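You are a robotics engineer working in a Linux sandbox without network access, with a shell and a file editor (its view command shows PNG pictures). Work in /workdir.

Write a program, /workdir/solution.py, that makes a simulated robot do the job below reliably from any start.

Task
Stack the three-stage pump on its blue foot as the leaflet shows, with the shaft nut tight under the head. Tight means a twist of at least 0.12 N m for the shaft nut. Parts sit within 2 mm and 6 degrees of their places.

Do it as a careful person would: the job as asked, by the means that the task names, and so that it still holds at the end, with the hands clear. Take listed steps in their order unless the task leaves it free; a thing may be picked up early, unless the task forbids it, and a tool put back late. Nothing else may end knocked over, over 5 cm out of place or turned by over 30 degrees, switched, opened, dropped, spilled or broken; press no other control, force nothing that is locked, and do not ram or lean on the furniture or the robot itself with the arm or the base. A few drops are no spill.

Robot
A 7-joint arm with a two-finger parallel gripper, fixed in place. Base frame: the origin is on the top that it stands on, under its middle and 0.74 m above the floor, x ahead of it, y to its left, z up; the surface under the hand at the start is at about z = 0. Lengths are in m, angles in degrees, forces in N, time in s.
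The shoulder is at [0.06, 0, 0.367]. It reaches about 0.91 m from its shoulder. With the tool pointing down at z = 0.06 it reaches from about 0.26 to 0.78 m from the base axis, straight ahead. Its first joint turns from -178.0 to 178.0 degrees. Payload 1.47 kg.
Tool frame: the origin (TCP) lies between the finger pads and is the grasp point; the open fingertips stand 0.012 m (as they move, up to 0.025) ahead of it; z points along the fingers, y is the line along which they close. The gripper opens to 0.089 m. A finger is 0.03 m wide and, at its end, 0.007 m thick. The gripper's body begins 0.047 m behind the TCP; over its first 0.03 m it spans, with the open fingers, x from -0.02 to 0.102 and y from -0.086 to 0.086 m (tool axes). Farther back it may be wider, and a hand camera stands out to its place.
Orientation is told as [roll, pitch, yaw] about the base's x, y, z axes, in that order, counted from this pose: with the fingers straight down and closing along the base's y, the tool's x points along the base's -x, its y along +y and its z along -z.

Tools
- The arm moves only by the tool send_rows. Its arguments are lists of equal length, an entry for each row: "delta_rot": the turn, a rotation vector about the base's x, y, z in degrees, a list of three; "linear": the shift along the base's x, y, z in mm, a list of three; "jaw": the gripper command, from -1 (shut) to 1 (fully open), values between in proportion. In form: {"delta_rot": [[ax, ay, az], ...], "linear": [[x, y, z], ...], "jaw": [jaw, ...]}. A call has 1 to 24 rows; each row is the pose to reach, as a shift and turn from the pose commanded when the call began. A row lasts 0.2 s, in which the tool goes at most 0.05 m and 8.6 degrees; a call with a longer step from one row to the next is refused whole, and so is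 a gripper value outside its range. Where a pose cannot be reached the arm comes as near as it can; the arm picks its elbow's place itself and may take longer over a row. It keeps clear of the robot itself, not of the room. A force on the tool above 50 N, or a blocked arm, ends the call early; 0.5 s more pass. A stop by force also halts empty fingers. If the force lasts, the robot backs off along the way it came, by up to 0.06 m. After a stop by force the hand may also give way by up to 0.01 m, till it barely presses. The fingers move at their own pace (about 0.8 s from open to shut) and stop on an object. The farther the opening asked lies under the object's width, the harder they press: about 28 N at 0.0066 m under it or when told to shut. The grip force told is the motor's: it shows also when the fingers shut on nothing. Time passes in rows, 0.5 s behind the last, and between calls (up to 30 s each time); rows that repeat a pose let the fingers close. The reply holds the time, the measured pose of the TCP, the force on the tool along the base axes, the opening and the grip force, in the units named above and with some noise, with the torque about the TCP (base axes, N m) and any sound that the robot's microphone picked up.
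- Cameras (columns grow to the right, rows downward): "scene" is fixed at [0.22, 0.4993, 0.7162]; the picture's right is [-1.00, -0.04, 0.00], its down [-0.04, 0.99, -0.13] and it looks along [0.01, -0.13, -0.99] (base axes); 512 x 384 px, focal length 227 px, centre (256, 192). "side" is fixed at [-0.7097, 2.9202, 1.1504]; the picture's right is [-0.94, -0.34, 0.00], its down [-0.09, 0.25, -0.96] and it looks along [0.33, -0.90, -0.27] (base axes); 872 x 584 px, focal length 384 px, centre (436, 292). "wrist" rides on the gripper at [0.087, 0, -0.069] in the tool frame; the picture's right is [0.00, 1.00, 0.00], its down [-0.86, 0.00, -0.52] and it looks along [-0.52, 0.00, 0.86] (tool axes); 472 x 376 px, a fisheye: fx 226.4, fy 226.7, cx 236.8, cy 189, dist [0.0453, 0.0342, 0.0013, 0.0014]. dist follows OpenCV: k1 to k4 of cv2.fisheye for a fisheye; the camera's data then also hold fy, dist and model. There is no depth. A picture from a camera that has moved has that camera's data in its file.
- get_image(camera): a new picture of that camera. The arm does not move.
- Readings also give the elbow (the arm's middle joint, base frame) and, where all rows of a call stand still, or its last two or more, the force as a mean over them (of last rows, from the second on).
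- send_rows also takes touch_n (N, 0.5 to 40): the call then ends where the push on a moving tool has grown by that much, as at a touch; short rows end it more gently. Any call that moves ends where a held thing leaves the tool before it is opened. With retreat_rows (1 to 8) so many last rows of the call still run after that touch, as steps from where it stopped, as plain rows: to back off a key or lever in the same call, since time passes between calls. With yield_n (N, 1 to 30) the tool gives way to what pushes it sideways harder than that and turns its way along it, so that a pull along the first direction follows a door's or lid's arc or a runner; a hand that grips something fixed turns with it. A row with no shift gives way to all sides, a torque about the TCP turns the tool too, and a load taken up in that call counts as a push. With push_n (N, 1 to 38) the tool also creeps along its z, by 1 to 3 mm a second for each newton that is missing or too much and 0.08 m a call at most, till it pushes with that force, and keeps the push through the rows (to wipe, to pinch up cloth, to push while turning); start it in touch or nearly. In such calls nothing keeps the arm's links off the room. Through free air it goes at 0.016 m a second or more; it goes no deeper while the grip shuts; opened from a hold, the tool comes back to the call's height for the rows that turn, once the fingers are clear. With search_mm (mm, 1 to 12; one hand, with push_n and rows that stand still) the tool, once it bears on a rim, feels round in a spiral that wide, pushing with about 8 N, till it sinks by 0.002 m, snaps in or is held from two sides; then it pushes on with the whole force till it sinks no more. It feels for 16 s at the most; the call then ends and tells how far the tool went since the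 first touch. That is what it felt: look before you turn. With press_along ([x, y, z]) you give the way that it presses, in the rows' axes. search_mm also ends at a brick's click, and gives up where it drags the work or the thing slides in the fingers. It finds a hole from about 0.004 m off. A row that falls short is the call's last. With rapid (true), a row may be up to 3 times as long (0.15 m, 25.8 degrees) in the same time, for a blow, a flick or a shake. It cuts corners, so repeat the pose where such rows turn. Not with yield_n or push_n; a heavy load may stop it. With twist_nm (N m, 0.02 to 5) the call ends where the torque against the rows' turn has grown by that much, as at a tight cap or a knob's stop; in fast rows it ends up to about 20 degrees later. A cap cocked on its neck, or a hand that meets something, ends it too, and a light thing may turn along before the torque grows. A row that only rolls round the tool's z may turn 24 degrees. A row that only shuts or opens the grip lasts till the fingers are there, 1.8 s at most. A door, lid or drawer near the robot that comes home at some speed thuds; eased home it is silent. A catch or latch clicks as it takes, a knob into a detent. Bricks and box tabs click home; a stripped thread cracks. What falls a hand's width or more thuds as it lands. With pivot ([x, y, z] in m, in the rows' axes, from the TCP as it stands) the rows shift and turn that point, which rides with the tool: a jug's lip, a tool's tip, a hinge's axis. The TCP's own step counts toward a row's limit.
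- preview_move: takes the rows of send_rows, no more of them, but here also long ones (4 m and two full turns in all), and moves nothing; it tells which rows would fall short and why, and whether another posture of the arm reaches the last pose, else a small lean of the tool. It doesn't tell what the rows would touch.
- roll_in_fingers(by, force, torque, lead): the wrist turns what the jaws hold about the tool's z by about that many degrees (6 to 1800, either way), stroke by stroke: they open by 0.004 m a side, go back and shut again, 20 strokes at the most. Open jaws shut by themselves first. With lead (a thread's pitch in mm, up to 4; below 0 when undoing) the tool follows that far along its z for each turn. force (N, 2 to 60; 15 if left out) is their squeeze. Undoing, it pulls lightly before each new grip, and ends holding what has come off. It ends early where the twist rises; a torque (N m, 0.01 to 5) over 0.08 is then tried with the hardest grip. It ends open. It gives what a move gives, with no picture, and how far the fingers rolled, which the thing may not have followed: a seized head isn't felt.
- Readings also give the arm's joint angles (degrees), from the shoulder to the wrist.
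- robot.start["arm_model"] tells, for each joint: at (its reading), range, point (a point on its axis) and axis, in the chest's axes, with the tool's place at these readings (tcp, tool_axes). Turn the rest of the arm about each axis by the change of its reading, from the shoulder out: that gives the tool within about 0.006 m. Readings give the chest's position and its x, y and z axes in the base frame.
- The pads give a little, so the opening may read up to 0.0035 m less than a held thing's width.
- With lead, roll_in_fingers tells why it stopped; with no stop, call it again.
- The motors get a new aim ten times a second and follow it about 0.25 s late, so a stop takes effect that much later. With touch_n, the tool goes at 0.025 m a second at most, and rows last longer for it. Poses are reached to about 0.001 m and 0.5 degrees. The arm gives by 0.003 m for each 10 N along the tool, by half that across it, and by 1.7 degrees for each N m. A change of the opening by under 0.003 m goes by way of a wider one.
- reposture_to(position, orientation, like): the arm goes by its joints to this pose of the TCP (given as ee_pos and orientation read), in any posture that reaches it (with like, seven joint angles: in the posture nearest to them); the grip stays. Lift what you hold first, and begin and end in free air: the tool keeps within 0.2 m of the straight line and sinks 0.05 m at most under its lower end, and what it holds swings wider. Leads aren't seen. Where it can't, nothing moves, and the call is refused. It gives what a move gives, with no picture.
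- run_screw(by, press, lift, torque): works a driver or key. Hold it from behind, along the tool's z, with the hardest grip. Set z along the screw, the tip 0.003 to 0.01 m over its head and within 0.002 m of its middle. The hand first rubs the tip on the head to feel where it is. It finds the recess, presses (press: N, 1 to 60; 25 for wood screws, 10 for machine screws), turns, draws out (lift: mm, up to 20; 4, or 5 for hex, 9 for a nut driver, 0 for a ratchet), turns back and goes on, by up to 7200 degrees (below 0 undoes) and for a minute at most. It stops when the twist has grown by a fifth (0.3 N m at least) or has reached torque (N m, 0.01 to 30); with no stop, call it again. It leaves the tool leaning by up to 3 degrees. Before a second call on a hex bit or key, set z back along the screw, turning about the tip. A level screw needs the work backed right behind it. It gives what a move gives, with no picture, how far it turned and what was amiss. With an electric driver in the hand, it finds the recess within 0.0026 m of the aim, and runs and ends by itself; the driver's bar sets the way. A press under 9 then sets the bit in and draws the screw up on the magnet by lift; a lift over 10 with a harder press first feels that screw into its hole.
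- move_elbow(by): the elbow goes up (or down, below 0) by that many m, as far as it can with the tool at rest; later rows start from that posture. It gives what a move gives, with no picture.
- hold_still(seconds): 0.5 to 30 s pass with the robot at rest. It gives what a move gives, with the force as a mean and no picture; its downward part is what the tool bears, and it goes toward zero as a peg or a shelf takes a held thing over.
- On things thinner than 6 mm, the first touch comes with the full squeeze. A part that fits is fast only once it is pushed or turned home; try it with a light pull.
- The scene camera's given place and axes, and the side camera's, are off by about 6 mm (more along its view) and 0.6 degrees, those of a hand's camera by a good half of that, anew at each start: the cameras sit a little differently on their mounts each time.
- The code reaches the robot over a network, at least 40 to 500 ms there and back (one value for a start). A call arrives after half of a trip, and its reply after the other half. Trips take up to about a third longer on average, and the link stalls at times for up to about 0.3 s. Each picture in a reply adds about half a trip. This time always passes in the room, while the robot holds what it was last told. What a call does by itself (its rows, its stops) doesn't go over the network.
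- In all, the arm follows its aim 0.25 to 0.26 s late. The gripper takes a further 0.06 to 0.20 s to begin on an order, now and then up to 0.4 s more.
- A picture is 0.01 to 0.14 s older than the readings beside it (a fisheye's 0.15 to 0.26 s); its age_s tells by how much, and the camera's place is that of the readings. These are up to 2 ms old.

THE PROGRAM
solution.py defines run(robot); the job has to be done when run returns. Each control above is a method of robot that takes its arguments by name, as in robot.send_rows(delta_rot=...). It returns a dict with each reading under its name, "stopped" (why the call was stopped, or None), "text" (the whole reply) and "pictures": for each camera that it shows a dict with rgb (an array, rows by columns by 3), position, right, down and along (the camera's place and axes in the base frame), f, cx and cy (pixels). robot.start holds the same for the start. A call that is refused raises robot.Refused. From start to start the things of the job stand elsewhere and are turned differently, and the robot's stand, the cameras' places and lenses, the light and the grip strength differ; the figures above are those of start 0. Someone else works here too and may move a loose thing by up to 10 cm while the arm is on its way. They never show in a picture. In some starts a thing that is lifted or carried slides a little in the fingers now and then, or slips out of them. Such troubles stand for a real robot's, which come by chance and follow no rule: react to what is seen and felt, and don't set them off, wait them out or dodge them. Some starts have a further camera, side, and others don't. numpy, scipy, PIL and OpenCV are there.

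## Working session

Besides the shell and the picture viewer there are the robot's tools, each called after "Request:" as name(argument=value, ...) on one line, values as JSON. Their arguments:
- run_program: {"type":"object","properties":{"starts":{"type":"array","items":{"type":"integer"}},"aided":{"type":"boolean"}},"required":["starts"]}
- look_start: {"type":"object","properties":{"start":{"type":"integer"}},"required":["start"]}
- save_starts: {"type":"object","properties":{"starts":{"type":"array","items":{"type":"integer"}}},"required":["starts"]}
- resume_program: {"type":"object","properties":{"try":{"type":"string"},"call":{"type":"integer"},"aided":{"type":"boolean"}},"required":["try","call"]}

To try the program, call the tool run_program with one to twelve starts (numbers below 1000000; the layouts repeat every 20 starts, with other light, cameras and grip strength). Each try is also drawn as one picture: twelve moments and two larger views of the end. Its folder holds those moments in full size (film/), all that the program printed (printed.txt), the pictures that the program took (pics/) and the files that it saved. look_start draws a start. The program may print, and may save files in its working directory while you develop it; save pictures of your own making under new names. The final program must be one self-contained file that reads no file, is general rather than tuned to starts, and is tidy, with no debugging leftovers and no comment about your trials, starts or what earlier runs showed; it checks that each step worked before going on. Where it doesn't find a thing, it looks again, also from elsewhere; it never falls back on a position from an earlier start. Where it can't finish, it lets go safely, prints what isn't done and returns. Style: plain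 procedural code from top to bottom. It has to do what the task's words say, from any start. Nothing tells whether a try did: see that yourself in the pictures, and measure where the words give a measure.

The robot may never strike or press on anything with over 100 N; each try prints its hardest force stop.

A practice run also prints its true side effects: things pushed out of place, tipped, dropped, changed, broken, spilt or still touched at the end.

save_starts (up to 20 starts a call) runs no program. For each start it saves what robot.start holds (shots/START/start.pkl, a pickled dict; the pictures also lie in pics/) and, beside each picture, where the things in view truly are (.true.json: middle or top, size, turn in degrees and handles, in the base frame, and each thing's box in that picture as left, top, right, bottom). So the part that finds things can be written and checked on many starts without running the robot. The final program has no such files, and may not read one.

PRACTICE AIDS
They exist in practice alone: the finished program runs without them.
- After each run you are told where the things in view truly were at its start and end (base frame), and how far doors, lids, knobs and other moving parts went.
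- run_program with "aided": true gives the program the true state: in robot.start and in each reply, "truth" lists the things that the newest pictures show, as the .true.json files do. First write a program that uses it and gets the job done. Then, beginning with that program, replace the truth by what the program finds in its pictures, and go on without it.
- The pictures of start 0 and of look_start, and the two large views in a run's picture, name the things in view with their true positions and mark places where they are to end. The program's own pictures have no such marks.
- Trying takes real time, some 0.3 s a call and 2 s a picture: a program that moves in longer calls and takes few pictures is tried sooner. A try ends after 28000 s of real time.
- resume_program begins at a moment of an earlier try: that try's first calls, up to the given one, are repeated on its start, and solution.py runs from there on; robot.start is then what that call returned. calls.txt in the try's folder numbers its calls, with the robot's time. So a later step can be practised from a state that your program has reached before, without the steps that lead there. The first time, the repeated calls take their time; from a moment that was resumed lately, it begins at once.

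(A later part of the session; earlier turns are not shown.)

```bash
cd /workdir && ls && wc -l src/*.py && cat build.sh && cat dev_extra_base.py && cat src/a_head.py src/b_pose.py
```

```text
__pycache__
anom.py
ba.py
build.sh
crop.py
dev.py
dev_extra.py
dev_extra_base.py
devlib.py
ed.py
lay.py
lib.py
mont.py
pics
prof.py
runs
sec.sh
shots
slips.py
solution.py
src
start0
sv.py
t_cal.py
t_cal2.py
t_find.py
t_held.py
t_lost.py
t_ly.py
t_plan.py
t_ring.py
t_sv.py
t_sv2.py
t_x.py
tmp
   26 src/a_head.py
  180 src/b_pose.py
   33 src/c_hand.py
  113 src/d_view.py
  327 src/e_find.py
  130 src/f_room.py
  133 src/g_look.py
  197 src/h_pick.py
  336 src/i_put.py
   47 src/z_run.py
 1522 total
#!/bin/sh
# build.sh final | dev
cd /workdir
if [ "$1" = final ]; then cat src/*.py | grep -v 'job\.dbg' > solution.py; python3 -m py_compile solution.py; wc -l solution.py
else echo "exec(open('/workdir/dev.py').read())" > solution.py; fi
SNAP=[0,9]
_sos=G['seen_on_shaft']
def sos(j,v,k,s):
    r=_sos(j,v,k,s)
    m=v.materials; v.materials=None
    if ST['truth']: pickle.dump(dict(view=v,kind=k,seat=s,foot=j.foot,bench=j.bench,truth=ST['truth'],mount=j.mount,flats=j.shaft_flats),open(f"sv_{ST['n']:04d}.pkl",'wb'))
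    v.materials=m
    return r
G['seen_on_shaft']=sos
"""Stacks the three-stage pump on its foot: (spacer, chamber, impeller) x 3, shaft nut, head.

Parts are gripped with the hand leaning, so that the shaft passes beside the hand and the hand
camera looks down the part's bore. Lengths are in m and angles in degrees throughout.
"""
from types import SimpleNamespace

import cv2
import numpy as np
from scipy.ndimage import maximum_filter
from scipy.optimize import least_squares, minimize
from scipy.spatial.transform import Rotation

UP = np.array([0.0, 0.0, 1.0])
FINGERS_DOWN = np.diag([-1.0, 1.0, -1.0])
SHOULDER = np.array([0.06, 0.0, 0.0])
FULL_OPENING = 0.0889
FOLDED = 0.2  # with the wrist nearer to the shoulder than this, the forearm comes close to the robot's body
# Arcs to look from: (radius, lean, azimuths).
SWEEPS = [(0.45, 22, np.arange(-68, 105, 28)), (0.58, 36, np.arange(-75, 110, 20)), (0.38, 4, np.arange(-80, 115, 24))]


class GiveUp(Exception):
    """The job cannot go on."""


# ---------------------------------------------------------------- poses
# A pose is (position, axes). Paths are laid out in polar form about the shoulder:
# [azimuth, radius, height, turn, lean, roll], turn being the heading counted from straight outward.

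def wrap(angle, period=360.0):
    return (angle + period / 2) % period - period / 2


def heading(angle):
    angle = np.radians(angle)
    return np.stack([np.cos(angle), np.sin(angle), 0 * angle], -1)


def bearing(vector):
    return np.degrees(np.arctan2(vector[1], vector[0]))


def azimuth(point):
    return bearing(point - SHOULDER)


def slope(axes):
    """The angle between the z axis and straight up."""
    return np.degrees(np.arccos(np.clip(axes[2, 2], -1, 1)))


def radius(point):
    return apart(point, SHOULDER)


def apart(a, b):
    return np.hypot(a[0] - b[0], a[1] - b[1])


def at_height(point, z):
    return np.array([point[0], point[1], z])


def rotation(vector):
    return Rotation.from_rotvec(vector, degrees=True).as_matrix()


def rotation_vector(matrix):
    return Rotation.from_matrix(matrix).as_rotvec(degrees=True)


def tool_axes(orientation):
    return Rotation.from_euler("xyz", orientation, degrees=True).as_matrix() @ FINGERS_DOWN


def orientation_of(axes):
    return Rotation.from_matrix(axes @ FINGERS_DOWN).as_euler("xyz", degrees=True)


def leaning(direction, lean):
    """Tool axes with the fingers pointing down and towards direction, the camera on top."""
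    return tool_axes([0.0, lean, direction + 180.0])


def to_polar(position, axes):
    roll, lean, yaw = orientation_of(axes)
    az = azimuth(position)
    return np.array([az, radius(position), position[2], wrap(yaw - 180.0 - az), lean, roll])


def from_polar(polar):
    az, r, z, turn, lean, roll = np.moveaxis(np.asarray(polar, float), -1, 0)
    position = SHOULDER + heading(az) * r[..., None] + UP * z[..., None]
    return position, tool_axes(np.stack([roll, lean, az + turn + 180.0], -1))


def wrist_reach(position, axes):
    """How far the wrist joint, which stands 0.076 m aside of the tool's axis, is from the shoulder."""
    away = at_height(SHOULDER, 0.367) - position
    along = (away * axes[..., 2]).sum(-1)
    return np.hypot(along + 0.247, np.sqrt(np.maximum((away ** 2).sum(-1) - along ** 2, 0)) - 0.076)


def cramp(polar):
    """By how much the arm is folded too far in the worst of these polar poses."""
    return max(FOLDED - np.min(wrist_reach(*from_polar(polar))), 0.0)


def through(corners, step=0.035):
    """The polar poses along straight polar legs, one for each row of motion."""
    path = []
    for a, b in zip(corners[:-1], corners[1:]):
        d = b - a
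        length = np.linalg.norm([np.radians(d[0]) * max(a[1], b[1]), d[1], d[2]])
        turn = np.linalg.norm([d[0] + d[3], d[4], d[5]])
        count = int(np.ceil(max(length / step, turn / 7.5)))
        path += [a + d * (i + 1) / count for i in range(count)]
    return np.array(path or [corners[-1]])


# ---------------------------------------------------------------- commands to the arm

def pose(job):
    return np.array(job.reading["ee_pos"]), tool_axes(job.reading["orientation"])


def polar_pose(job):
    polar = to_polar(*pose(job))
    wrist = job.reading["joint angles"][6]
    polar[3] = wrap(polar[3] + wrist) - wrist  # counted on past half a circle where the wrist is wound that far
    return polar


def fell_short(reading):
    return any(key.startswith("out of reach") for key in reading)


def rows(job, shifts, turns):
    return dict(linear=(np.asarray(shifts) * 1000).tolist(), delta_rot=np.asarray(turns, float).tolist(),
                jaw=[job.jaw] * len(shifts))


def send(job, shifts, turns, **options):
    """Runs the rows; tells whether they ran to their end."""
    job.reading = job.robot.send_rows(**rows(job, shifts, turns), **options)
    return not job.reading["stopped"] and not fell_short(job.reading)


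def shift(job, by, turn=(0.0, 0.0, 0.0), step=0.02, rest=0, **options):
    """A short straight move, counted from the pose last commanded."""
    count = int(np.clip(np.ceil(max(np.linalg.norm(by) / step, np.linalg.norm(turn) / 6)), 1, 24 - rest))
    share = np.minimum(np.arange(1, count + rest + 1) / count, 1.0)[:, None]
    return send(job, share * by, share * turn, **options)


def follow(job, path):
    """Moves along a path; tells whether the hand got to its end.

    The elbow of a folded or twisted arm swings out and down as the hand goes, so it is raised every few rows.
    """
    while len(path):
        wary = abs(job.reading["joint angles"][2]) > 45 or cramp(path[:24]) > 0
        piece, path = np.split(path, [4 if wary else 24])
        position, axes = pose(job)
        positions, all_axes = from_polar(piece)
        if not send(job, positions - position, rotation_vector(all_axes @ axes.T)):
            return False
        if abs(job.reading["joint angles"][2]) > 45 and job.reading["elbow"][2] < 0.56:
            job.reading = job.robot.move_elbow(by=0.15)
    return True


def settle(job, position, axes, rounds=3):
    """Closes in on a nearby pose, averaging out the arm's scatter."""
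    for n in range(rounds):
        now, now_axes = pose(job)
        off, turn = position - now, rotation_vector(axes @ now_axes.T)
        if np.linalg.norm(off) < 0.0005 and np.linalg.norm(turn) < 0.5:
            break
        gain = 1.0 if np.linalg.norm(off) > 0.003 else 1.0 / (n + 1) ** 0.7
        if not shift(job, off * gain, turn * gain):
            return False
    return True


def jaw_for(width):
    return float(np.clip(2 * width / FULL_OPENING - 1, -1, 1))


def set_opening(job, width):
    job.jaw = jaw_for(width)
    shift(job, np.zeros(3), rest=2)


def previewed(job, path):
    """Asks the robot whether it can follow a path from where it is."""
    position, axes = pose(job)
    positions, all_axes = from_polar(path[np.unique(np.linspace(len(path) - 1, 0, 24).round().astype(int))])
    try:
        reply = job.robot.preview_move(**rows(job, positions - position, rotation_vector(all_axes @ axes.T)))
    except job.robot.Refused:
        return False
    return not str(reply.get("would fall short")).startswith("row")
```

```bash
cd /workdir && cat src/f_room.py src/g_look.py
```

```text
# ---------------------------------------------------------------- keeping clear of things

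def faces(planes):
    """A convex space from (outward normal, point) pairs."""
    return np.array([[*normal, -np.dot(normal, point)] for normal, point in planes])


def box(centre, turn, half_length, half_width, bottom, top):
    sides = [(heading(turn + 90 * k), half) for k, half in enumerate([half_length, half_width] * 2)]
    return faces([(normal, at_height(centre, 0.0) + normal * half) for normal, half in sides]
                 + [(UP, UP * top), (-UP, UP * bottom)])


def polytope_gap(space, points):
    return (points @ space[:, :3].T + space[:, 3]).max(-1)


def cylinder_gap(balls, centre, size, top):
    out, over = np.hypot(balls[:, 0] - centre[0], balls[:, 1] - centre[1]) - size, balls[:, 2] - top
    return (np.hypot(out.clip(0), over.clip(0)) + np.minimum(np.maximum(out, over), 0) - balls[:, 3]).min()


def shaft_gap(job, balls):
    return cylinder_gap(balls, job.foot, 0.007, SHAFT_TOP)


def pump_gap(job, balls):
    plate = polytope_gap(box(job.foot, job.foot_turn, 0.066, 0.066, -1.0, 0.012), balls[:, :3]) - balls[:, 3]
    return min(shaft_gap(job, balls), plate.min(), cylinder_gap(balls, job.foot, 0.066, 0.031),
               cylinder_gap(balls, job.foot, 0.048, job.stack_top))


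def room_gap(job, balls, but=None):
    """The least gap between the balls and the leaflet, the robot's stand and the loose parts."""
    stand = box([0.001, 0.041], 0.0, 0.137, 0.172, 0.067, 0.101)
    gaps = [(polytope_gap(job.leaflet, balls[:, :3]) - balls[:, 3]).min() - 0.008,
            (polytope_gap(stand, balls[:, :3]) - balls[:, 3]).min(), cylinder_gap(balls, SHOULDER, 0.064, 0.3)]
    low = balls[balls[:, 2] - balls[:, 3] < 0.07]
    if len(low):
        gaps += [cylinder_gap(low, thing.place, RADIUS[thing.kind] + thing.doubt, HEIGHT[thing.kind])
                 for thing in job.things if thing is not but]
    return min(gaps)


def held_balls(held):
    """The part in the hand, as balls in tool axes."""
    size, top = RADIUS[held.kind] - 0.003, HEIGHT[held.kind] - 0.003
    points = np.vstack([heading(np.arange(0, 360, 20)) * r + UP * z
                        for r, z in ((size, 0.003), (size, top), (0.6 * size, 0.003), (0.25 * size, 0.003))])
    return np.c_[held.offset + points @ held.axes.T, np.full(len(points), 0.004)]


def path_gap(job, path, opening, held=None, but=None):
    """The least gap that the hand and what it holds keep along a path."""
    fine = np.vstack([path] + [path[:-1] + np.diff(path, axis=0) * share for share in (1 / 3, 2 / 3)])
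    poses = from_polar(fine)
    hand = placed(hand_balls(opening), *poses)
    balls = hand if held is None else np.vstack([hand, placed(held_balls(held), *poses)])
    behind_fingers = hand[hand[:, 3] > 0.01]
    return min(room_gap(job, balls, but), pump_gap(job, balls), (behind_fingers[:, 2] - behind_fingers[:, 3]).min())


def joint_frames(arm, angles):
    """Points on the joints' axes, those axes, and the tool's pose for joint angles in radians."""
    turned, moved, points, axes = np.eye(3), np.zeros(3), [], []
    for point, axis, angle in zip(arm.points, arm.axes, angles - arm.angles):
        points.append(turned @ point + moved)
        axes.append(turned @ axis)
        step = cv2.Rodrigues(axes[-1] * angle)[0]
        turned, moved = step @ turned, step @ (moved - points[-1]) + points[-1]
    return np.array(points), np.array(axes), turned @ arm.tool[0] + moved, turned @ arm.tool[1]


def arm_passes(job, path):
    """Follows the path with a model of the arm: it has to reach, and its wrist and forearm have to keep clear."""
    arm, angles, balls = job.arm, np.radians(job.reading["joint angles"]), []
    for position, tool in zip(*from_polar(path)):
        for _ in range(8):
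            points, axes, tcp, now = joint_frames(arm, angles)
            error = np.r_[position - tcp, 0.3 * cv2.Rodrigues(tool @ now.T)[0].ravel()]
            if np.linalg.norm(error) < 0.002:
                break
            room = np.minimum(angles - arm.limits[0], arm.limits[1] - angles)
            jacobian = np.vstack([np.cross(axes, tcp - points).T, 0.3 * axes.T])
            eased = jacobian * np.clip(room / 0.3, 0.15, 1.0)
            inverse = eased.T @ np.linalg.inv(jacobian @ eased.T + 2e-4 * np.eye(6))
            drift = -0.02 * angles * [0, 0, 1, 0, 0.3, 0, 0.3]
            angles = np.clip(angles + inverse @ (error - jacobian @ drift) + drift, *arm.limits)
        if np.linalg.norm(error) > 0.008:
            return False
        balls += [[*(points[5] + axes[5] * side), 0.052] for side in (-0.04, 0.0, 0.04)]
        balls += [[*(points[5] - axes[4] * back + axes[5] * side), 0.052]
                  for back in (0.06, 0.12, 0.2) for side in (-0.03, 0.03)]
    balls = np.array(balls)
    low_wrist = placed(np.array([[-0.076, 0.0, -0.247, 0.055]]), *from_polar(path))
    return (shaft_gap(job, np.vstack([balls, low_wrist])) > 0.005
            and (polytope_gap(job.leaflet, balls[:, :3]) - balls[:, 3]).min() > 0.015)


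def routes(start, goal, heights):
    """Lists of corners from start to goal: at each travel height, direct or by way of the easy middle reach."""
    for height in heights:
        for near, far in ((0.0, 1.0), (0.3, 0.68), (0.48, 0.58)):
            a, b = start.copy(), goal.copy()
            for corner in (a, b):
                corner[1:3] = np.clip(corner[1], near, far), max(corner[2], height)
            if near == 0.0 or a[1] != start[1] or b[1] != goal[1]:
                yield [start, a, b, goal]


def find_route(job, goal, opening, held=None, then=(), heights=(0.12, 0.2, 0.27, 0.34)):
    """A clear path to the polar pose goal, from which the arm also reaches the poses in then; or None."""
    start = polar_pose(job)
    ends = min(path_gap(job, end[None], opening, held) for end in (start, goal))
    cramped, tried = cramp([start, goal]) + 0.003, 0
    if abs(goal[3] - start[3]) < 40 and np.linalg.norm(from_polar(goal)[0] - from_polar(start)[0]) < 0.06:
        heights = (0.0, *heights)
    for corners in sorted(routes(start, goal, heights), key=lambda corners: cramp(through(corners)) > cramped):
        path = through(corners)
        if path_gap(job, np.vstack([start, path]), opening, held) < min(0.012, ends - 0.002):
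            continue
        whole = through([*corners, *then])
        if arm_passes(job, whole) and previewed(job, whole):
            return path
        tried += 1
        if tried == 5:
            break
    return None


# ---------------------------------------------------------------- looking around

def camera_over(job, place, height, turn, lean):
    """The polar pose that puts the camera over a place."""
    axes = leaning(azimuth(place) + turn, lean)
    return to_polar(at_height(place, height) - axes @ job.camera_offset, axes)


def away_from_robot(place):
    """The place itself, or a spot farther out to look from where it is close to the robot."""
    return place + heading(azimuth(place)) * np.clip(0.35 - radius(place), 0.0, 0.1)


def view_from(job, goal):
    """Goes to a polar pose and takes a picture; None where there is no way."""
    if cramp(goal) > 0 or path_gap(job, goal[None], job.reading["opening"]) < 0.012:
        return None
    path = find_route(job, goal, job.reading["opening"])
    if path is None or not follow(job, path):
        return None
    return take_view(job)


def sweep(job, reach, lean, azimuths):
    """Pictures from an arc high over the bench, beginning at its nearer end."""
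    views = []
    for az in sorted(azimuths, reverse=bool(polar_pose(job)[0] > np.mean(azimuths))):
        start, goal = polar_pose(job), np.array([az, reach, 0.345, 0.0, lean, 0.0])
        if start[2] < 0.28:
            path = find_route(job, goal, job.reading["opening"])
        else:
            path = through([start, np.r_[start[:2], max(start[2], 0.345), start[3:]], np.r_[start[0], goal[1:]], goal])
        if path is not None and follow(job, path):
            views.append(take_view(job))
    return views


def survey(job):
    """Finds the foot, the leaflet and the parts from above everything on the bench."""
    views, feet = [], []
    for reach, lean, azimuths in SWEEPS:
        views += sweep(job, reach, lean, azimuths)
        job.bench = bench_colour(views)
        feet = [foot for view in views for foot in things_in_view(job, view, ["foot"]) if radius(foot.place) < 0.72]
        if feet:
            break
    if not feet:
        raise GiveUp("the blue foot was not found")
    job.foot = min(feet, key=lambda foot: foot.doubt).place
    leaflet = None
    for turns, lean in (((-75, 75, 0), 25), ((-130, -40, 40, 130), 10)):
        for turn in turns:
            goal = camera_over(job, job.foot, 0.43, turn, lean)
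            path = through([polar_pose(job), goal])
            if previewed(job, path) and follow(job, path):
                views.append(take_view(job))
        leaflet = find_leaflet(job, views)
        if leaflet is not None:
            break
    if leaflet is None:
        raise GiveUp("the leaflet's stand was not found, so there is no safe way down to the bench")
    job.leaflet, job.overview = leaflet, views
    note_things(job, views)


def measure_foot(job):
    """Measures the foot, and with it the camera's mount, on the plate's screws from several sides."""
    views = []
    for turn, lean, height in ((0, 36, 0.29), (70, 30, 0.28), (35, 5, 0.27), (-35, 5, 0.27), (-70, 30, 0.28),
                               (-110, 15, 0.29), (110, 15, 0.29), (0, 15, 0.31), (45, 30, 0.32), (-45, 30, 0.32)):
        view = view_from(job, camera_over(job, job.foot, height, turn, lean))
        if view is None:
            continue
        views.append(view)
        if len(views) >= 4:
            job.foot, job.foot_turn = place_plate(views[0], job.foot)
            if fit_foot(job, views):
                for view in views + job.overview:
                    mount_camera(view, job.mount)
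                    view.free = free_pixels(view, 0.001)
                job.shaft_flats = port_direction(job, views) + 30
                job.things, job.overview = [], job.overview + views
                note_things(job, job.overview)
                return
            views.append(views.pop(0))
    raise GiveUp("the foot could not be measured")


def all_found(job, kind):
    return sum(thing.kind == kind and thing.support > 0.5 for thing in job.things) >= job.left[kind]


def look_near(job, kind, place):
    """Looks for a part that has gone missing near a place."""
    views = []
    for turn, lean, height in ((0, 40, 0.3), (0, 20, 0.4), (40, 30, 0.33), (-40, 30, 0.33), (0, 0, 0.36)):
        view = view_from(job, camera_over(job, away_from_robot(place), height, turn, lean))
        if view is None:
            continue
        views.append(view)
        note_things(job, [view])
        if all_found(job, kind) or len(views) == 3:
            return


def straighten(job):
    """Where the arm has wound itself up, takes it back to the elbow-up posture high over the bench."""
    joints = job.reading["joint angles"]
    if abs(joints[2]) < 35 and abs(joints[4]) < 90:
        return
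    for az in (np.clip(polar_pose(job)[0], -40, 60), 10.0):
        path = find_route(job, np.array([az, 0.45, 0.42, 0.0, 20.0, 0.0]), job.reading["opening"])
        if path is None or not follow(job, path):
            continue
        position, axes = from_polar([az, 0.45, 0.42, 0.0, 0.0, 0.0])
        try:
            job.reading = job.robot.reposture_to(position=position.tolist(), orientation=orientation_of(axes).tolist(),
                                                 like=[float(az), -5, 0, 110, 0, 75, 0])
            return
        except job.robot.Refused:
            continue


def look_again(job, kind):
    """Searches the bench anew, from other places each time, until a part of this kind shows."""
    job.mirages = []
    for _ in SWEEPS:
        job.searches += 1
        note_things(job, sweep(job, *SWEEPS[job.searches % len(SWEEPS)]))
        if any(thing.kind == kind for thing in job.things):
            return
```

```bash
cd /workdir && cat src/h_pick.py src/z_run.py
```

```text
# ---------------------------------------------------------------- picking a part up

# The fingers' lowest corner over the part's underside, their opening before the grip, and the width gripped.
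GRIPS = {
    "spacer": SimpleNamespace(low=0.003, opening=0.036, width=0.0207),
    "chamber": SimpleNamespace(low=0.018, opening=0.024, width=0.0055),
    "impeller": SimpleNamespace(low=0.0085, opening=0.036, width=0.0215),
    "nut": SimpleNamespace(low=0.003, opening=0.034, width=0.017),
    "head": SimpleNamespace(low=0.015, opening=0.056, width=0.0388),
}
CHAMBER_WALL = 0.0428


def grip_pose(kind, place, direction, lean, side):
    """The tool's pose for gripping a part that stands at place; a chamber is taken by its wall on one side."""
    grip, axes, tilt = GRIPS[kind], leaning(direction, lean), np.radians(lean)
    height = grip.low + tip_ahead(grip.width) * np.cos(tilt) + 0.015 * abs(np.sin(tilt))
    along = (grip.low + 0.02 - height) / np.cos(tilt)
    return place + UP * (grip.low + 0.02) + axes[:, 2] * along + axes[:, 1] * side * CHAMBER_WALL, axes


def as_held(thing, position, axes):
    """A part's place and axes in the tool frame; its x axis points at a flat of its hexagon.

    A lying part that is gripped across its bore is given the axes with which the hand, leaning the other way,
    tips it onto its end. One that is gripped in any other way is only moved.
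    """
    held = SimpleNamespace(kind=thing.kind, offset=axes.T @ (thing.place - position), askew=thing.lying is not None,
                           axes=axes.T @ rotation(UP * (thing.flats or 0.0)))
    if held.askew and abs(wrap(thing.lying + 90 - bearing(axes[:, 1]), 180)) < 7:
        held.axes = leaning(0.0, -20 if orientation_of(axes)[1] > 20 else 52).T
        held.offset += axes.T @ UP * LYING_MIDDLE[thing.kind] - held.axes[:, 2] * 0.012
    return held


def grip_choices(job, kind):
    """All ways to take a part of this kind, as (thing, direction, lean, side), the handiest first."""
    things = sorted((thing for thing in job.things if thing.kind == kind), key=lambda thing: -thing.support)
    choices, now = [], polar_pose(job)
    for rank, thing in enumerate(things):
        az = azimuth(thing.place)
        leans = {0: 0, 40: 130, 20: 150, -20: 170} if kind == "nut" else {40: 0, 48: 60, 20: 150, 0: 170, -20: 190}
        turns = np.arange(-165, 166, 15.0)
        if thing.lying is not None:
            leans, turns = {45: 0, -20: 50, 0: 100}, wrap(thing.lying + 15 * np.arange(24) - az)
        elif kind == "nut" and thing.flats is not None:
            turns = wrap(thing.flats + 90 + 60 * np.arange(6) - az)
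        base = 250 * apart(thing.place, job.foot) + 1000 * (rank >= job.left[kind]) - 300 * (thing is job.target)
        for lean, penalty in leans.items():
            for turn in turns:
                for side in (-1, 1) if kind == "chamber" else (0,):
                    cost = base + penalty + 0.7 * abs(turn) + 0.2 * abs(turn - now[3]) + 40 * job.failures.count(
                        (kind, round(turn / 15), lean, side))
                    if thing.lying is not None and abs(wrap(thing.lying - az - turn, 180)) > 1:
                        cost += 350 + 3 * abs(wrap(thing.lying - az - turn, 90))
                    lifted = grip_pose(kind, thing.place + UP * 0.05, az + turn, lean, side)
                    cost += 3000 * max(FOLDED - wrist_reach(*lifted), 0.0)
                    choices.append((cost, thing, az + turn, lean, side))
    return [choice[1:] for choice in sorted(choices, key=lambda choice: choice[0])]


def ways_out(grip):
    """Corners that take a gripped part off the bench: straight up, or first out from under the robot's stand."""
    up, lifted, out = np.eye(6)[2] * 0.05, np.eye(6)[2] * 0.01, np.eye(6)[1] * 0.05
    return [[grip + up], [grip + lifted, grip + lifted + out, grip + up + out],
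            [grip + up * 0.4, grip + up - out], [grip + lifted, grip + lifted - out, grip + up - out]]


def grip_moves(job, thing, direction, lean, side):
    """The hover pose, the grip pose and the way out for one choice, if the hand has room for them."""
    position, axes = grip_pose(thing.kind, thing.place, direction, lean, side)
    grip, shape = to_polar(position, axes), GRIPS[thing.kind]
    if not 0.12 < wrist_reach(position, axes) < 0.65:
        return
    rise = max(0.046, 0.013 + HEIGHT[thing.kind] + 0.02) - shape.low
    for back in (UP * rise, -axes[:, 2] * rise / -axes[2, 2]):
        hover = to_polar(position + back, axes)
        if path_gap(job, np.array([hover, grip]), shape.opening, but=thing) < 0.004:
            continue
        held = as_held(thing, position, axes)
        for way in ways_out(grip):
            if path_gap(job, np.array([grip, *way]), shape.width, held, but=thing) > 0.0:
                yield hover, grip, way
                break


def plan_grip(job, kind):
    for choice in grip_choices(job, kind):
        for hover, grip, way in grip_moves(job, *choice):
            spare = grip + np.eye(6)[1] * 0.004 * np.sign(grip[1] - 0.45)
            path = find_route(job, hover, GRIPS[kind].opening, then=[spare, grip, *way])
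            if path is not None:
                return choice, path
    return None, None


def inspect(job, view, thing, within=0.016):
    """Measures a part from close by, also whether it lies on its side; tells whether it is there."""
    sight = thing.place - view.position
    place, match = best_place(view, ring_edges(RINGS[thing.kind]), thing.place, within)
    job.dbg = (match,)
    lying, steep = None, np.hypot(*sight[:2]) < -0.45 * sight[2]
    if thing.kind == "nut" or thing.kind == "spacer" and (steep or thing.lying is not None):
        fits = [(*best_place(view, lying_edges(thing.kind, direction, sight), thing.place, 0.012), direction)
                for direction in np.arange(0.0, 180.0, 6.0)]
        best = max(fits, key=lambda fit: fit[1])
        job.dbg = (match, best[1])
        if best[1] > max(match, 0.33):
            place, match, lying = best
    if match < 0.25:
        return False
    thing.place, thing.doubt, thing.lying = place, 0.001, lying
    if thing.kind in HEXAGON and lying is None:
        thing.flats, _ = find_flats(view, *HEXAGON[thing.kind], place)
    return True


def look_closer(job, thing):
    """Measures a part from above."""
    for turn, lean in ((0, 10), (0, 0), (0, 40), (60, 10), (-60, 10)):
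        view = view_from(job, camera_over(job, away_from_robot(thing.place), 0.25, turn, lean))
        if view is not None:
            note_things(job, [view], keep=thing if inspect(job, view, thing, within=0.03) else None)
            return


def holds(job):
    return job.jaw == -1 and abs(job.reading["opening"] - job.width) < 0.0032 and job.reading["grasp_force"] > 5


def shut_on(job, thing):
    """Shuts the fingers; tells whether they hold something as wide as the part."""
    set_opening(job, 0.0)
    job.width = GRIPS[thing.kind].width if thing.lying is None else np.clip(job.reading["opening"], 0.015, 0.026)
    return holds(job)


def pick(job, kind):
    """Takes a part of this kind off the bench; returns how it sits in the hand, or None."""
    choice, path = plan_grip(job, kind)
    if choice is None:
        unsure = [thing for thing in job.things if thing.kind == kind and thing.doubt > 0.001]
        if unsure and job.looked_closer < job.left[kind]:
            job.looked_closer += 1
            look_closer(job, unsure[0])
        else:
            job.looked_closer = 0
            look_again(job, kind)
        return None
    thing, direction, lean, side = choice
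    job.target, job.jaw = thing, jaw_for(GRIPS[kind].opening)
    if not follow(job, path):
        back_off(job)
        return None
    view, expected, lay = take_view(job), thing.place, thing.lying
    if not inspect(job, view, thing):
        forget(job, thing)
        job.mirages.append((kind, expected))
        note_things(job, [view])
        if not all_found(job, kind):
            look_near(job, kind, expected)
        return None
    note_things(job, [view], keep=thing)
    if (thing.lying is None) != (lay is None) or apart(thing.place, expected) > 0.012:
        return None
    if lay is not None or kind == "nut":
        off = wrap(thing.flats + 90 - direction, 60) if lay is None else wrap(thing.lying - lay, 180)
        if abs(off) > (5 if lay is None else 13):
            return None
        direction += off
    moves = next(grip_moves(job, thing, direction, lean, side), None)
    if moves is None:
        return None
    hover, grip, way = moves
    settle(job, *from_polar(hover), rounds=2)
    position, axes = from_polar(grip)
    reached = shift(job, position + UP * 0.001 - pose(job)[0], step=0.005, touch_n=6)
    if reached:
        settle(job, position, axes, rounds=2)
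    if abs(pose(job)[0][2] - position[2]) < 0.003:
        if shut_on(job, thing):
            held = as_held(thing, *pose(job))
            held.offset[1] = -side * CHAMBER_WALL
            forget(job, thing)
            follow(job, through([polar_pose(job), *way], step=0.015))
            return held
        set_opening(job, GRIPS[kind].opening)
    job.failures.append((kind, round(wrap(direction - azimuth(thing.place)) / 15), lean, side))
    follow(job, through([polar_pose(job), hover]))
    return None


def back_off(job):
    """Rises after a move that was stopped."""
    shift(job, UP * 0.04, step=0.005, touch_n=10)


# ---------------------------------------------------------------- the job

# The leaflet's steps: each part with the height of its underside when seated.
STEPS = [(kind, seat + 0.032 * stage) for stage in range(3)
         for kind, seat in (("spacer", 0.023), ("chamber", 0.028), ("impeller", 0.039))]
STEPS += [("nut", 0.119), ("head", 0.124)]


def new_job(robot):
    start, model = robot.start, robot.start["arm_model"]
    chest = np.array(start["chest position"])
    position, axes = np.array(start["ee_pos"]), tool_axes(start["orientation"])
    arm = SimpleNamespace(angles=np.radians(model["at"]), limits=np.radians(model["range"]).T,
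                          points=np.array(model["point"]) + chest, axes=np.array(model["axis"]), tool=(position, axes))
    return SimpleNamespace(
        robot=robot, reading=start, jaw=1.0, width=0.0, arm=arm, mount=np.zeros(6), bench=None, overview=[], searches=0,
        looked_closer=0,
        camera_offset=axes.T @ (np.array(start["pictures"]["wrist"]["position"]) - position),
        foot=SHOULDER, foot_turn=0.0, shaft_flats=0.0, stack_top=0.033, leaflet=faces([(UP, UP * 0.27)]),
        things=[], mirages=[], failures=[], target=None,
        left={kind: sum(step[0] == kind for step in STEPS) for kind in HEIGHT})


def leave_safely(job):
    """Lowers what the hand holds until it bears on something, lets go of it and rises."""
    if job.jaw == -1 and job.reading["opening"] > 0.002:
        for _ in range(12):
            if not shift(job, -UP * 0.04, step=0.004, touch_n=5):
                break
        set_opening(job, job.reading["opening"] + 0.012)
    back_off(job)


def run(robot):
    job, done = new_job(robot), 0
    try:
        straighten(job)
        survey(job)
        measure_foot(job)
        for kind, seat in STEPS:
            fit_part(job, kind, seat)
            job.left[kind] -= 1
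            job.stack_top = max(job.stack_top, seat + HEIGHT[kind])
            done += 1
    except (GiveUp, robot.Refused) as trouble:
        leave_safely(job)
        print(f"Stopped: {trouble}. Not put on: {', '.join(kind for kind, _ in STEPS[done:])}.")
```

```bash
cd /workdir && cat src/i_put.py
```

```text
# ---------------------------------------------------------------- carrying a part

def held_pose(job, held):
    """The middle of the held part's underside, and its axes, in the base frame."""
    position, axes = pose(job)
    return position + axes @ held.offset, axes @ held.axes


def held_height(job, held):
    return held_pose(job, held)[0][2]


def carrying_pose(held, place, direction):
    """The tool's pose, fingers towards direction, that holds the part upright with its underside at place."""
    up = held.axes[:, 2]
    across = np.array([0.0, 1.0, 0.0]) - up * up[1]
    across /= np.linalg.norm(across)
    axes = np.array([heading(direction - 90), UP, np.cross(heading(direction - 90), UP)]).T @ np.array(
        [across, up, np.cross(across, up)])
    return place - axes @ held.offset, axes


def flats_off(job, held, direction):
    """How far the held part has to turn for its hexagon to match the shaft's."""
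    flat = carrying_pose(held, np.zeros(3), direction)[1] @ held.axes[:, 0]
    return wrap(job.shaft_flats - bearing(flat), 60)


def check_held(job, held):
    """Measures how the part sits in the fingers now; tells whether it was recognised there."""
    view = take_view(job)
    place, axes, match = fit_pose(view, held.kind, *held_pose(job, held), 0.005, np.arange(-0.009, 0.005, 0.0015))
    job.dbg = match
    if match < 0.25 or not holds(job):
        return False
    if held.kind == "impeller":
        turn, match = find_flats(view, *HEXAGON[held.kind], place, axes)
        job.dbg = (job.dbg, match, turn)
        axes = axes @ rotation(UP * turn * (match > 0.3))
    position, tool = pose(job)
    held.offset, held.axes = tool.T @ (place - position), tool.T @ axes
    return True


def low_route(job, held, direction, over, then):
    """A path that keeps the part just above the bench until it is beside the pump; or None."""
    away, width = held_pose(job, held)[0] - job.foot, GRIPS[held.kind].width
    distance = 0.095 + RADIUS[held.kind]
    if away[2] > 0.08 or np.hypot(*away[:2]) < distance + 0.02:
        return None
    for swerve in (0, -45, 45, -90, 90):
        beside = job.foot + heading(bearing(away) + swerve) * distance
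        low, high = (to_polar(*carrying_pose(held, at_height(beside, z), direction)) for z in (0.055, CARRY_OVER))
        rest = through([low, high, over])
        if cramp(rest) < cramp(over) + 0.01 and path_gap(job, np.vstack([low, rest]), width, held) > 0.008:
            path = find_route(job, low, width, held, then=[high, over, *then], heights=(low[2],))
            if path is not None:
                return np.vstack([path, rest])
    return None


def plan_placing(job, held, seat):
    """A direction for the fingers in which the part goes down the shaft, and the path to above it."""
    az, now = azimuth(job.foot), polar_pose(job)[3]
    turns = np.arange(-120, 121, 15.0)
    if held.kind == "impeller":
        turns = wrap(flats_off(job, held, az) + 60 * np.arange(6))
    width = GRIPS[held.kind].width
    ways = [(turn, *(to_polar(*carrying_pose(held, at_height(job.foot, z), az + turn)) for z in (CARRY_OVER, seat)))
            for turn in turns]
    for turn, over, down in sorted(ways, key=lambda way: abs(way[0]) + 0.3 * abs(way[0] - now) + 2000 * cramp(way[1])):
        hand = placed(hand_balls(width + 0.014), *from_polar(through([over, down], step=0.01)))
        behind_fingers = hand[hand[:, 3] > 0.01]
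        if room_gap(job, hand) < 0.006 or (seat < 0.1 and shaft_gap(job, behind_fingers) < 0.003):
            continue
        spare = np.eye(6)[3] * (12 if held.kind == "impeller" else 4)
        then = [over + spare, over - spare, over, down, over]
        path = low_route(job, held, az + turn, over, then)
        if path is None:
            path = find_route(job, over, width, held, then, heights=(over[2], over[2] + 0.05, 0.3, 0.38))
        if path is not None:
            return az + turn, path
    return None, None


def lower(job, held, height, step, force):
    """Lowers the held part to height; tells whether it got there without bearing on anything."""
    return shift(job, UP * (height - held_height(job, held)), step=step, rest=1, touch_n=force)


def lift_off_shaft(job, held):
    """Raises a held part that is round the shaft; tells whether it is clear of it."""
    place = held_pose(job, held)[0]
    if apart(place, job.foot) > 0.02 or place[2] > CARRY_OVER - 0.004:
        return True
    return shift(job, UP * (CARRY_OVER - place[2]), step=0.006, touch_n=20)


def let_go(job, held, clear_height):
    """Opens the fingers and rises until their tips are over clear_height."""
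    set_opening(job, GRIPS[held.kind].opening - 0.002)
    rise = max(clear_height + 0.032 - pose(job)[0][2], 0.03)
    shift(job, UP * rise, step=0.008, touch_n=15)


def free_spots(job, kind):
    """Easily reached spots of bare bench with room for a part, the nearest and barest first."""
    here, spots = pose(job)[0], []
    pictures = [materials(job, view)["bench"] * view.free for view in job.overview]
    for spot in (SHOULDER + heading(az) * r for az in np.arange(-80, 111, 5) for r in (0.42, 0.47, 0.52, 0.57)):
        ball = np.array([[*spot[:2], 0.02, RADIUS[kind]]])
        if room_gap(job, ball) > 0.04 and pump_gap(job, ball) > 0.08:
            patch = flat_grid(spot, 0.06, 0.015).reshape(-1, 3)
            bare = np.max([sample(view, picture, patch) for view, picture in zip(job.overview, pictures)], 0).mean()
            if bare > 0.8:
                spots.append((apart(spot, here) + 2 * (1 - bare), spot))
    return [spot for _, spot in sorted(spots, key=lambda entry: entry[0])]


def set_down(job, held):
    """Stands the held part on a free spot of the bench; tells whether it got there."""
    shape, taken = GRIPS[held.kind], []
    for spot in free_spots(job, held.kind):
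        if any(apart(spot, other) < 0.1 for other in taken):
            continue
        for turn in (np.clip(polar_pose(job)[3], -45, 45), 0, 60, -60):
            over, down = (to_polar(*carrying_pose(held, at_height(spot, z), azimuth(spot) + turn)) for z in (0.05, 0.0))
            if path_gap(job, np.array([over, down]), shape.opening, held) < 0.008:
                continue
            path = find_route(job, over, shape.width, held, then=[down], heights=(over[2], 0.2, 0.3))
            if path is None:
                continue
            if follow(job, path):
                lower(job, held, -0.006, 0.003, 5)
            if not holds(job):
                return False
            if held_height(job, held) < 0.012:
                let_go(job, held, 0.055)
                job.target = loose_part(held.kind, spot)
                job.things.append(job.target)
                return True
            back_off(job)
            if not holds(job):
                return False
            taken.append(spot)
            break
    raise GiveUp(f"there is no free spot for the {held.kind}")


# ---------------------------------------------------------------- putting a part on

def turn_held(job, held, angle):
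    """Turns the held part about its own axis."""
    shift(job, np.zeros(3), UP * angle, pivot=(held_pose(job, held)[0] - pose(job)[0]).tolist())


def wriggle(job, held):
    """Moves the held part in small circles round the shaft under a light push, so that it finds its way down."""
    place, angles = held_pose(job, held)[0], 45.0 * np.arange(24)
    size = np.interp(np.arange(24), [0, 2, 14, 22], [0.4, 1, 1, 0])[:, None]
    reach = 0.002 if held.kind in SPIGOTED else 0.0012
    twist = 8.0 * (held.kind == "impeller") * np.sin(np.radians(angles[:, None] * 2 / 3))
    send(job, at_height(job.foot - place, 0.0) + size * reach * heading(angles), size * twist * UP,
         push_n=4, press_along=[0, 0, -1], pivot=(place - pose(job)[0]).tolist())


def slide_on(job, held, seat, direction):
    """Takes a spacer, chamber, impeller or the head down the shaft; tells whether it rests at its seat."""
    spigoted = held.kind in SPIGOTED
    settle(job, *carrying_pose(held, at_height(job.foot, SHAFT_TOP + 0.006), direction))
    for height, step in [(0.108, 0.002)] * (not spigoted) + [(seat + 0.009, 0.004)]:
        for _ in range(3):
            if held_height(job, held) < height + 0.002 or lower(job, held, height, step, 7):
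                break
            if not holds(job):
                return False
            wriggle(job, held)
        else:
            return False
    if spigoted:
        settle(job, *carrying_pose(held, at_height(job.foot, seat + 0.009), direction))
    lower(job, held, seat - 0.003, 0.0012, 4)
    if not holds(job):
        return False
    if not spigoted:
        return held_height(job, held) < seat + 0.007
    wriggle(job, held)
    if check_held(job, held):
        position, axes = pose(job)
        settle(job, position + at_height(job.foot - held_pose(job, held)[0], 0.0), axes, rounds=2)
    place, axes = held_pose(job, held)
    return holds(job) and place[2] < seat + 0.0025 and slope(axes) < 3.5


def start_nut(job, held, direction):
    """Lowers the nut onto the shaft; tells whether it has sunk over the tip to the thread's start."""
    settle(job, *carrying_pose(held, at_height(job.foot, SHAFT_TOP + 0.007), direction), rounds=4)
    lower(job, held, SHAFT_TOP - 0.008, 0.0012, 4)
    for _ in range(2):
        if holds(job) and held_height(job, held) > SHAFT_TOP - 0.0022:
            wriggle(job, held)
    return holds(job) and held_height(job, held) <= SHAFT_TOP - 0.0022


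def twist_borne(job, readings):
    return np.mean([job.robot.hold_still(seconds=0.5)["moment"][2] for _ in range(readings)])


def tighten(job):
    """Works the seated nut on with the hardest grip till it forces the fingers apart; returns the twist it bears."""
    width, twists = GRIPS["nut"].width, []
    set_opening(job, 0.0)
    for _ in range(18):
        if job.reading["opening"] > width + 0.0014 and twist_borne(job, 4) > 0.06:
            break
        if not shift(job, np.zeros(3), -UP * 5.0):
            return 0.0
    while job.reading["opening"] > width + 0.001 and len(twists) < (3 if max(twists, default=0) > TIGHT + 0.02 else 6):
        shift(job, np.zeros(3), UP * (job.reading["opening"] - width - 0.0008) / NUT_SPREAD)
        twists.append(twist_borne(job, 10))
        for _ in range(4):
            if shift(job, np.zeros(3), -UP * 4.0) and job.reading["opening"] > width + 0.0014:
                break
    job.dbg = twists + [job.reading["opening"] * 1000]
    return max(twists, default=0.0)


def screw_down(job, held, seat):
    """Runs the nut down the thread from where it sits on the shaft; tells whether it ends tight."""
    for _ in range(8):
        job.reading = job.robot.roll_in_fingers(by=720, lead=THREAD_PITCH, torque=0.2)
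        over_seat = held_height(job, held) - seat
        if not job.reading["stopped"]:
            if over_seat < -0.004:
                break
        elif over_seat > 0.004:
            job.reading = job.robot.roll_in_fingers(by=-360, lead=-THREAD_PITCH)
            break
        elif shift(job, UP * max(-over_seat, 0.0)):
            twist = tighten(job)
            if twist > 0.75 * TIGHT:
                if twist < TIGHT:
                    print(f"The nut is as tight as the grip allows, but its twist reads only {twist:.2f} N m.")
                return True
    return False


def put_on(job, held, seat):
    """Puts the held part on the shaft and lets go of it there; tells whether that felt right."""
    kind = held.kind
    for _ in range(3):
        if not holds(job):
            break
        if not lift_off_shaft(job, held):
            continue
        direction, path = plan_placing(job, held, seat)
        if path is None or not follow(job, path):
            break
        if kind == "nut":
            return start_nut(job, held, direction) and screw_down(job, held, seat)
        if not check_held(job, held):
            break
        off = flats_off(job, held, direction) if kind == "impeller" else 0.0
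        if abs(off) < 10 and slide_on(job, held, seat, direction + off):
            if kind == "impeller" and job.left[kind] == 1:
                turn_held(job, held, 5.0)  # within its play, against the way in which the nut drags it
            set_opening(job, GRIPS[kind].opening - 0.002)
            return True
    return False


def find_on_shaft(job, kind, seat):
    """Looks at the pump from aside; returns the place and axes of a part of this kind on top of it, or None."""
    usual = np.interp(radius(job.foot), [0.33, 0.55], [10, 35])
    for lean, height in ((usual, 0.29), (15, 0.33)):
        for turn in (np.clip(polar_pose(job)[3], -30, 30), 0, 45, -45, 90, -90):
            spot = job.foot - heading(azimuth(job.foot) + turn) * 0.07
            view = view_from(job, camera_over(job, spot, height, turn + azimuth(job.foot) - azimuth(spot), lean))
            if view is not None:
                return seen_on_shaft(job, view, kind, seat)
        back_off(job)
        straighten(job)
    raise GiveUp("there is no way to look at the pump")


def is_seated(job, kind, seat, place, axes):
    if kind in SPIGOTED:
        return apart(place, job.foot) < 0.002 and place[2] < seat + 0.0018 and slope(axes) < 3
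    return place[2] < seat + (0.003 if kind == "nut" else 0.006)


def regrip(job, kind, place):
    """Grips a part that is on the shaft but not seated; returns how it sits in the hand, or None."""
    thing = loose_part(kind, place)
    held = as_held(thing, *grip_pose(kind, place, 0.0, 0 if kind == "nut" else 40, kind == "chamber"))
    direction, path = plan_placing(job, held, place[2])
    job.jaw = jaw_for(GRIPS[kind].opening - 0.002)
    if path is None or not follow(job, path):
        return None
    settle(job, *carrying_pose(held, at_height(place, CARRY_OVER), direction))
    if lower(job, held, place[2], 0.004, 6) or held_height(job, held) < place[2] + 0.005:
        shut_on(job, thing)
    return held


def fit_part(job, kind, seat):
    """Gets one part onto its seat, taking it up again from wherever it ends until it is seen there."""
    on_shaft = None
    for _ in range(16):
        straighten(job)
        held = pick(job, kind) if on_shaft is None else regrip(job, kind, on_shaft[0])
        if held is None:
            continue
        if kind == "nut" and on_shaft is not None:
            felt_right = holds(job) and screw_down(job, held, seat)
        elif held.askew or kind == "nut" and slope(-held.axes) > 4:
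            felt_right = False
        else:
            felt_right = put_on(job, held, seat)
        on_shaft = None
        place = held_pose(job, held)[0]
        threaded = apart(place, job.foot) < 0.02 and place[2] < SHAFT_TOP - 0.0045
        if holds(job) and not threaded and lift_off_shaft(job, held) and set_down(job, held):
            continue
        place = held_pose(job, held)[0]
        let_go(job, held, CARRY_OVER if apart(place, job.foot) < 0.1 else 0.06)
        if apart(place, job.foot) < 0.1:
            on_shaft = find_on_shaft(job, kind, seat)
        if on_shaft is None:
            job.mirages = []
            look_near(job, kind, place)
        elif is_seated(job, kind, seat, *on_shaft) and (felt_right or kind != "nut"):
            return
    raise GiveUp(f"the {kind} could not be put on")
```

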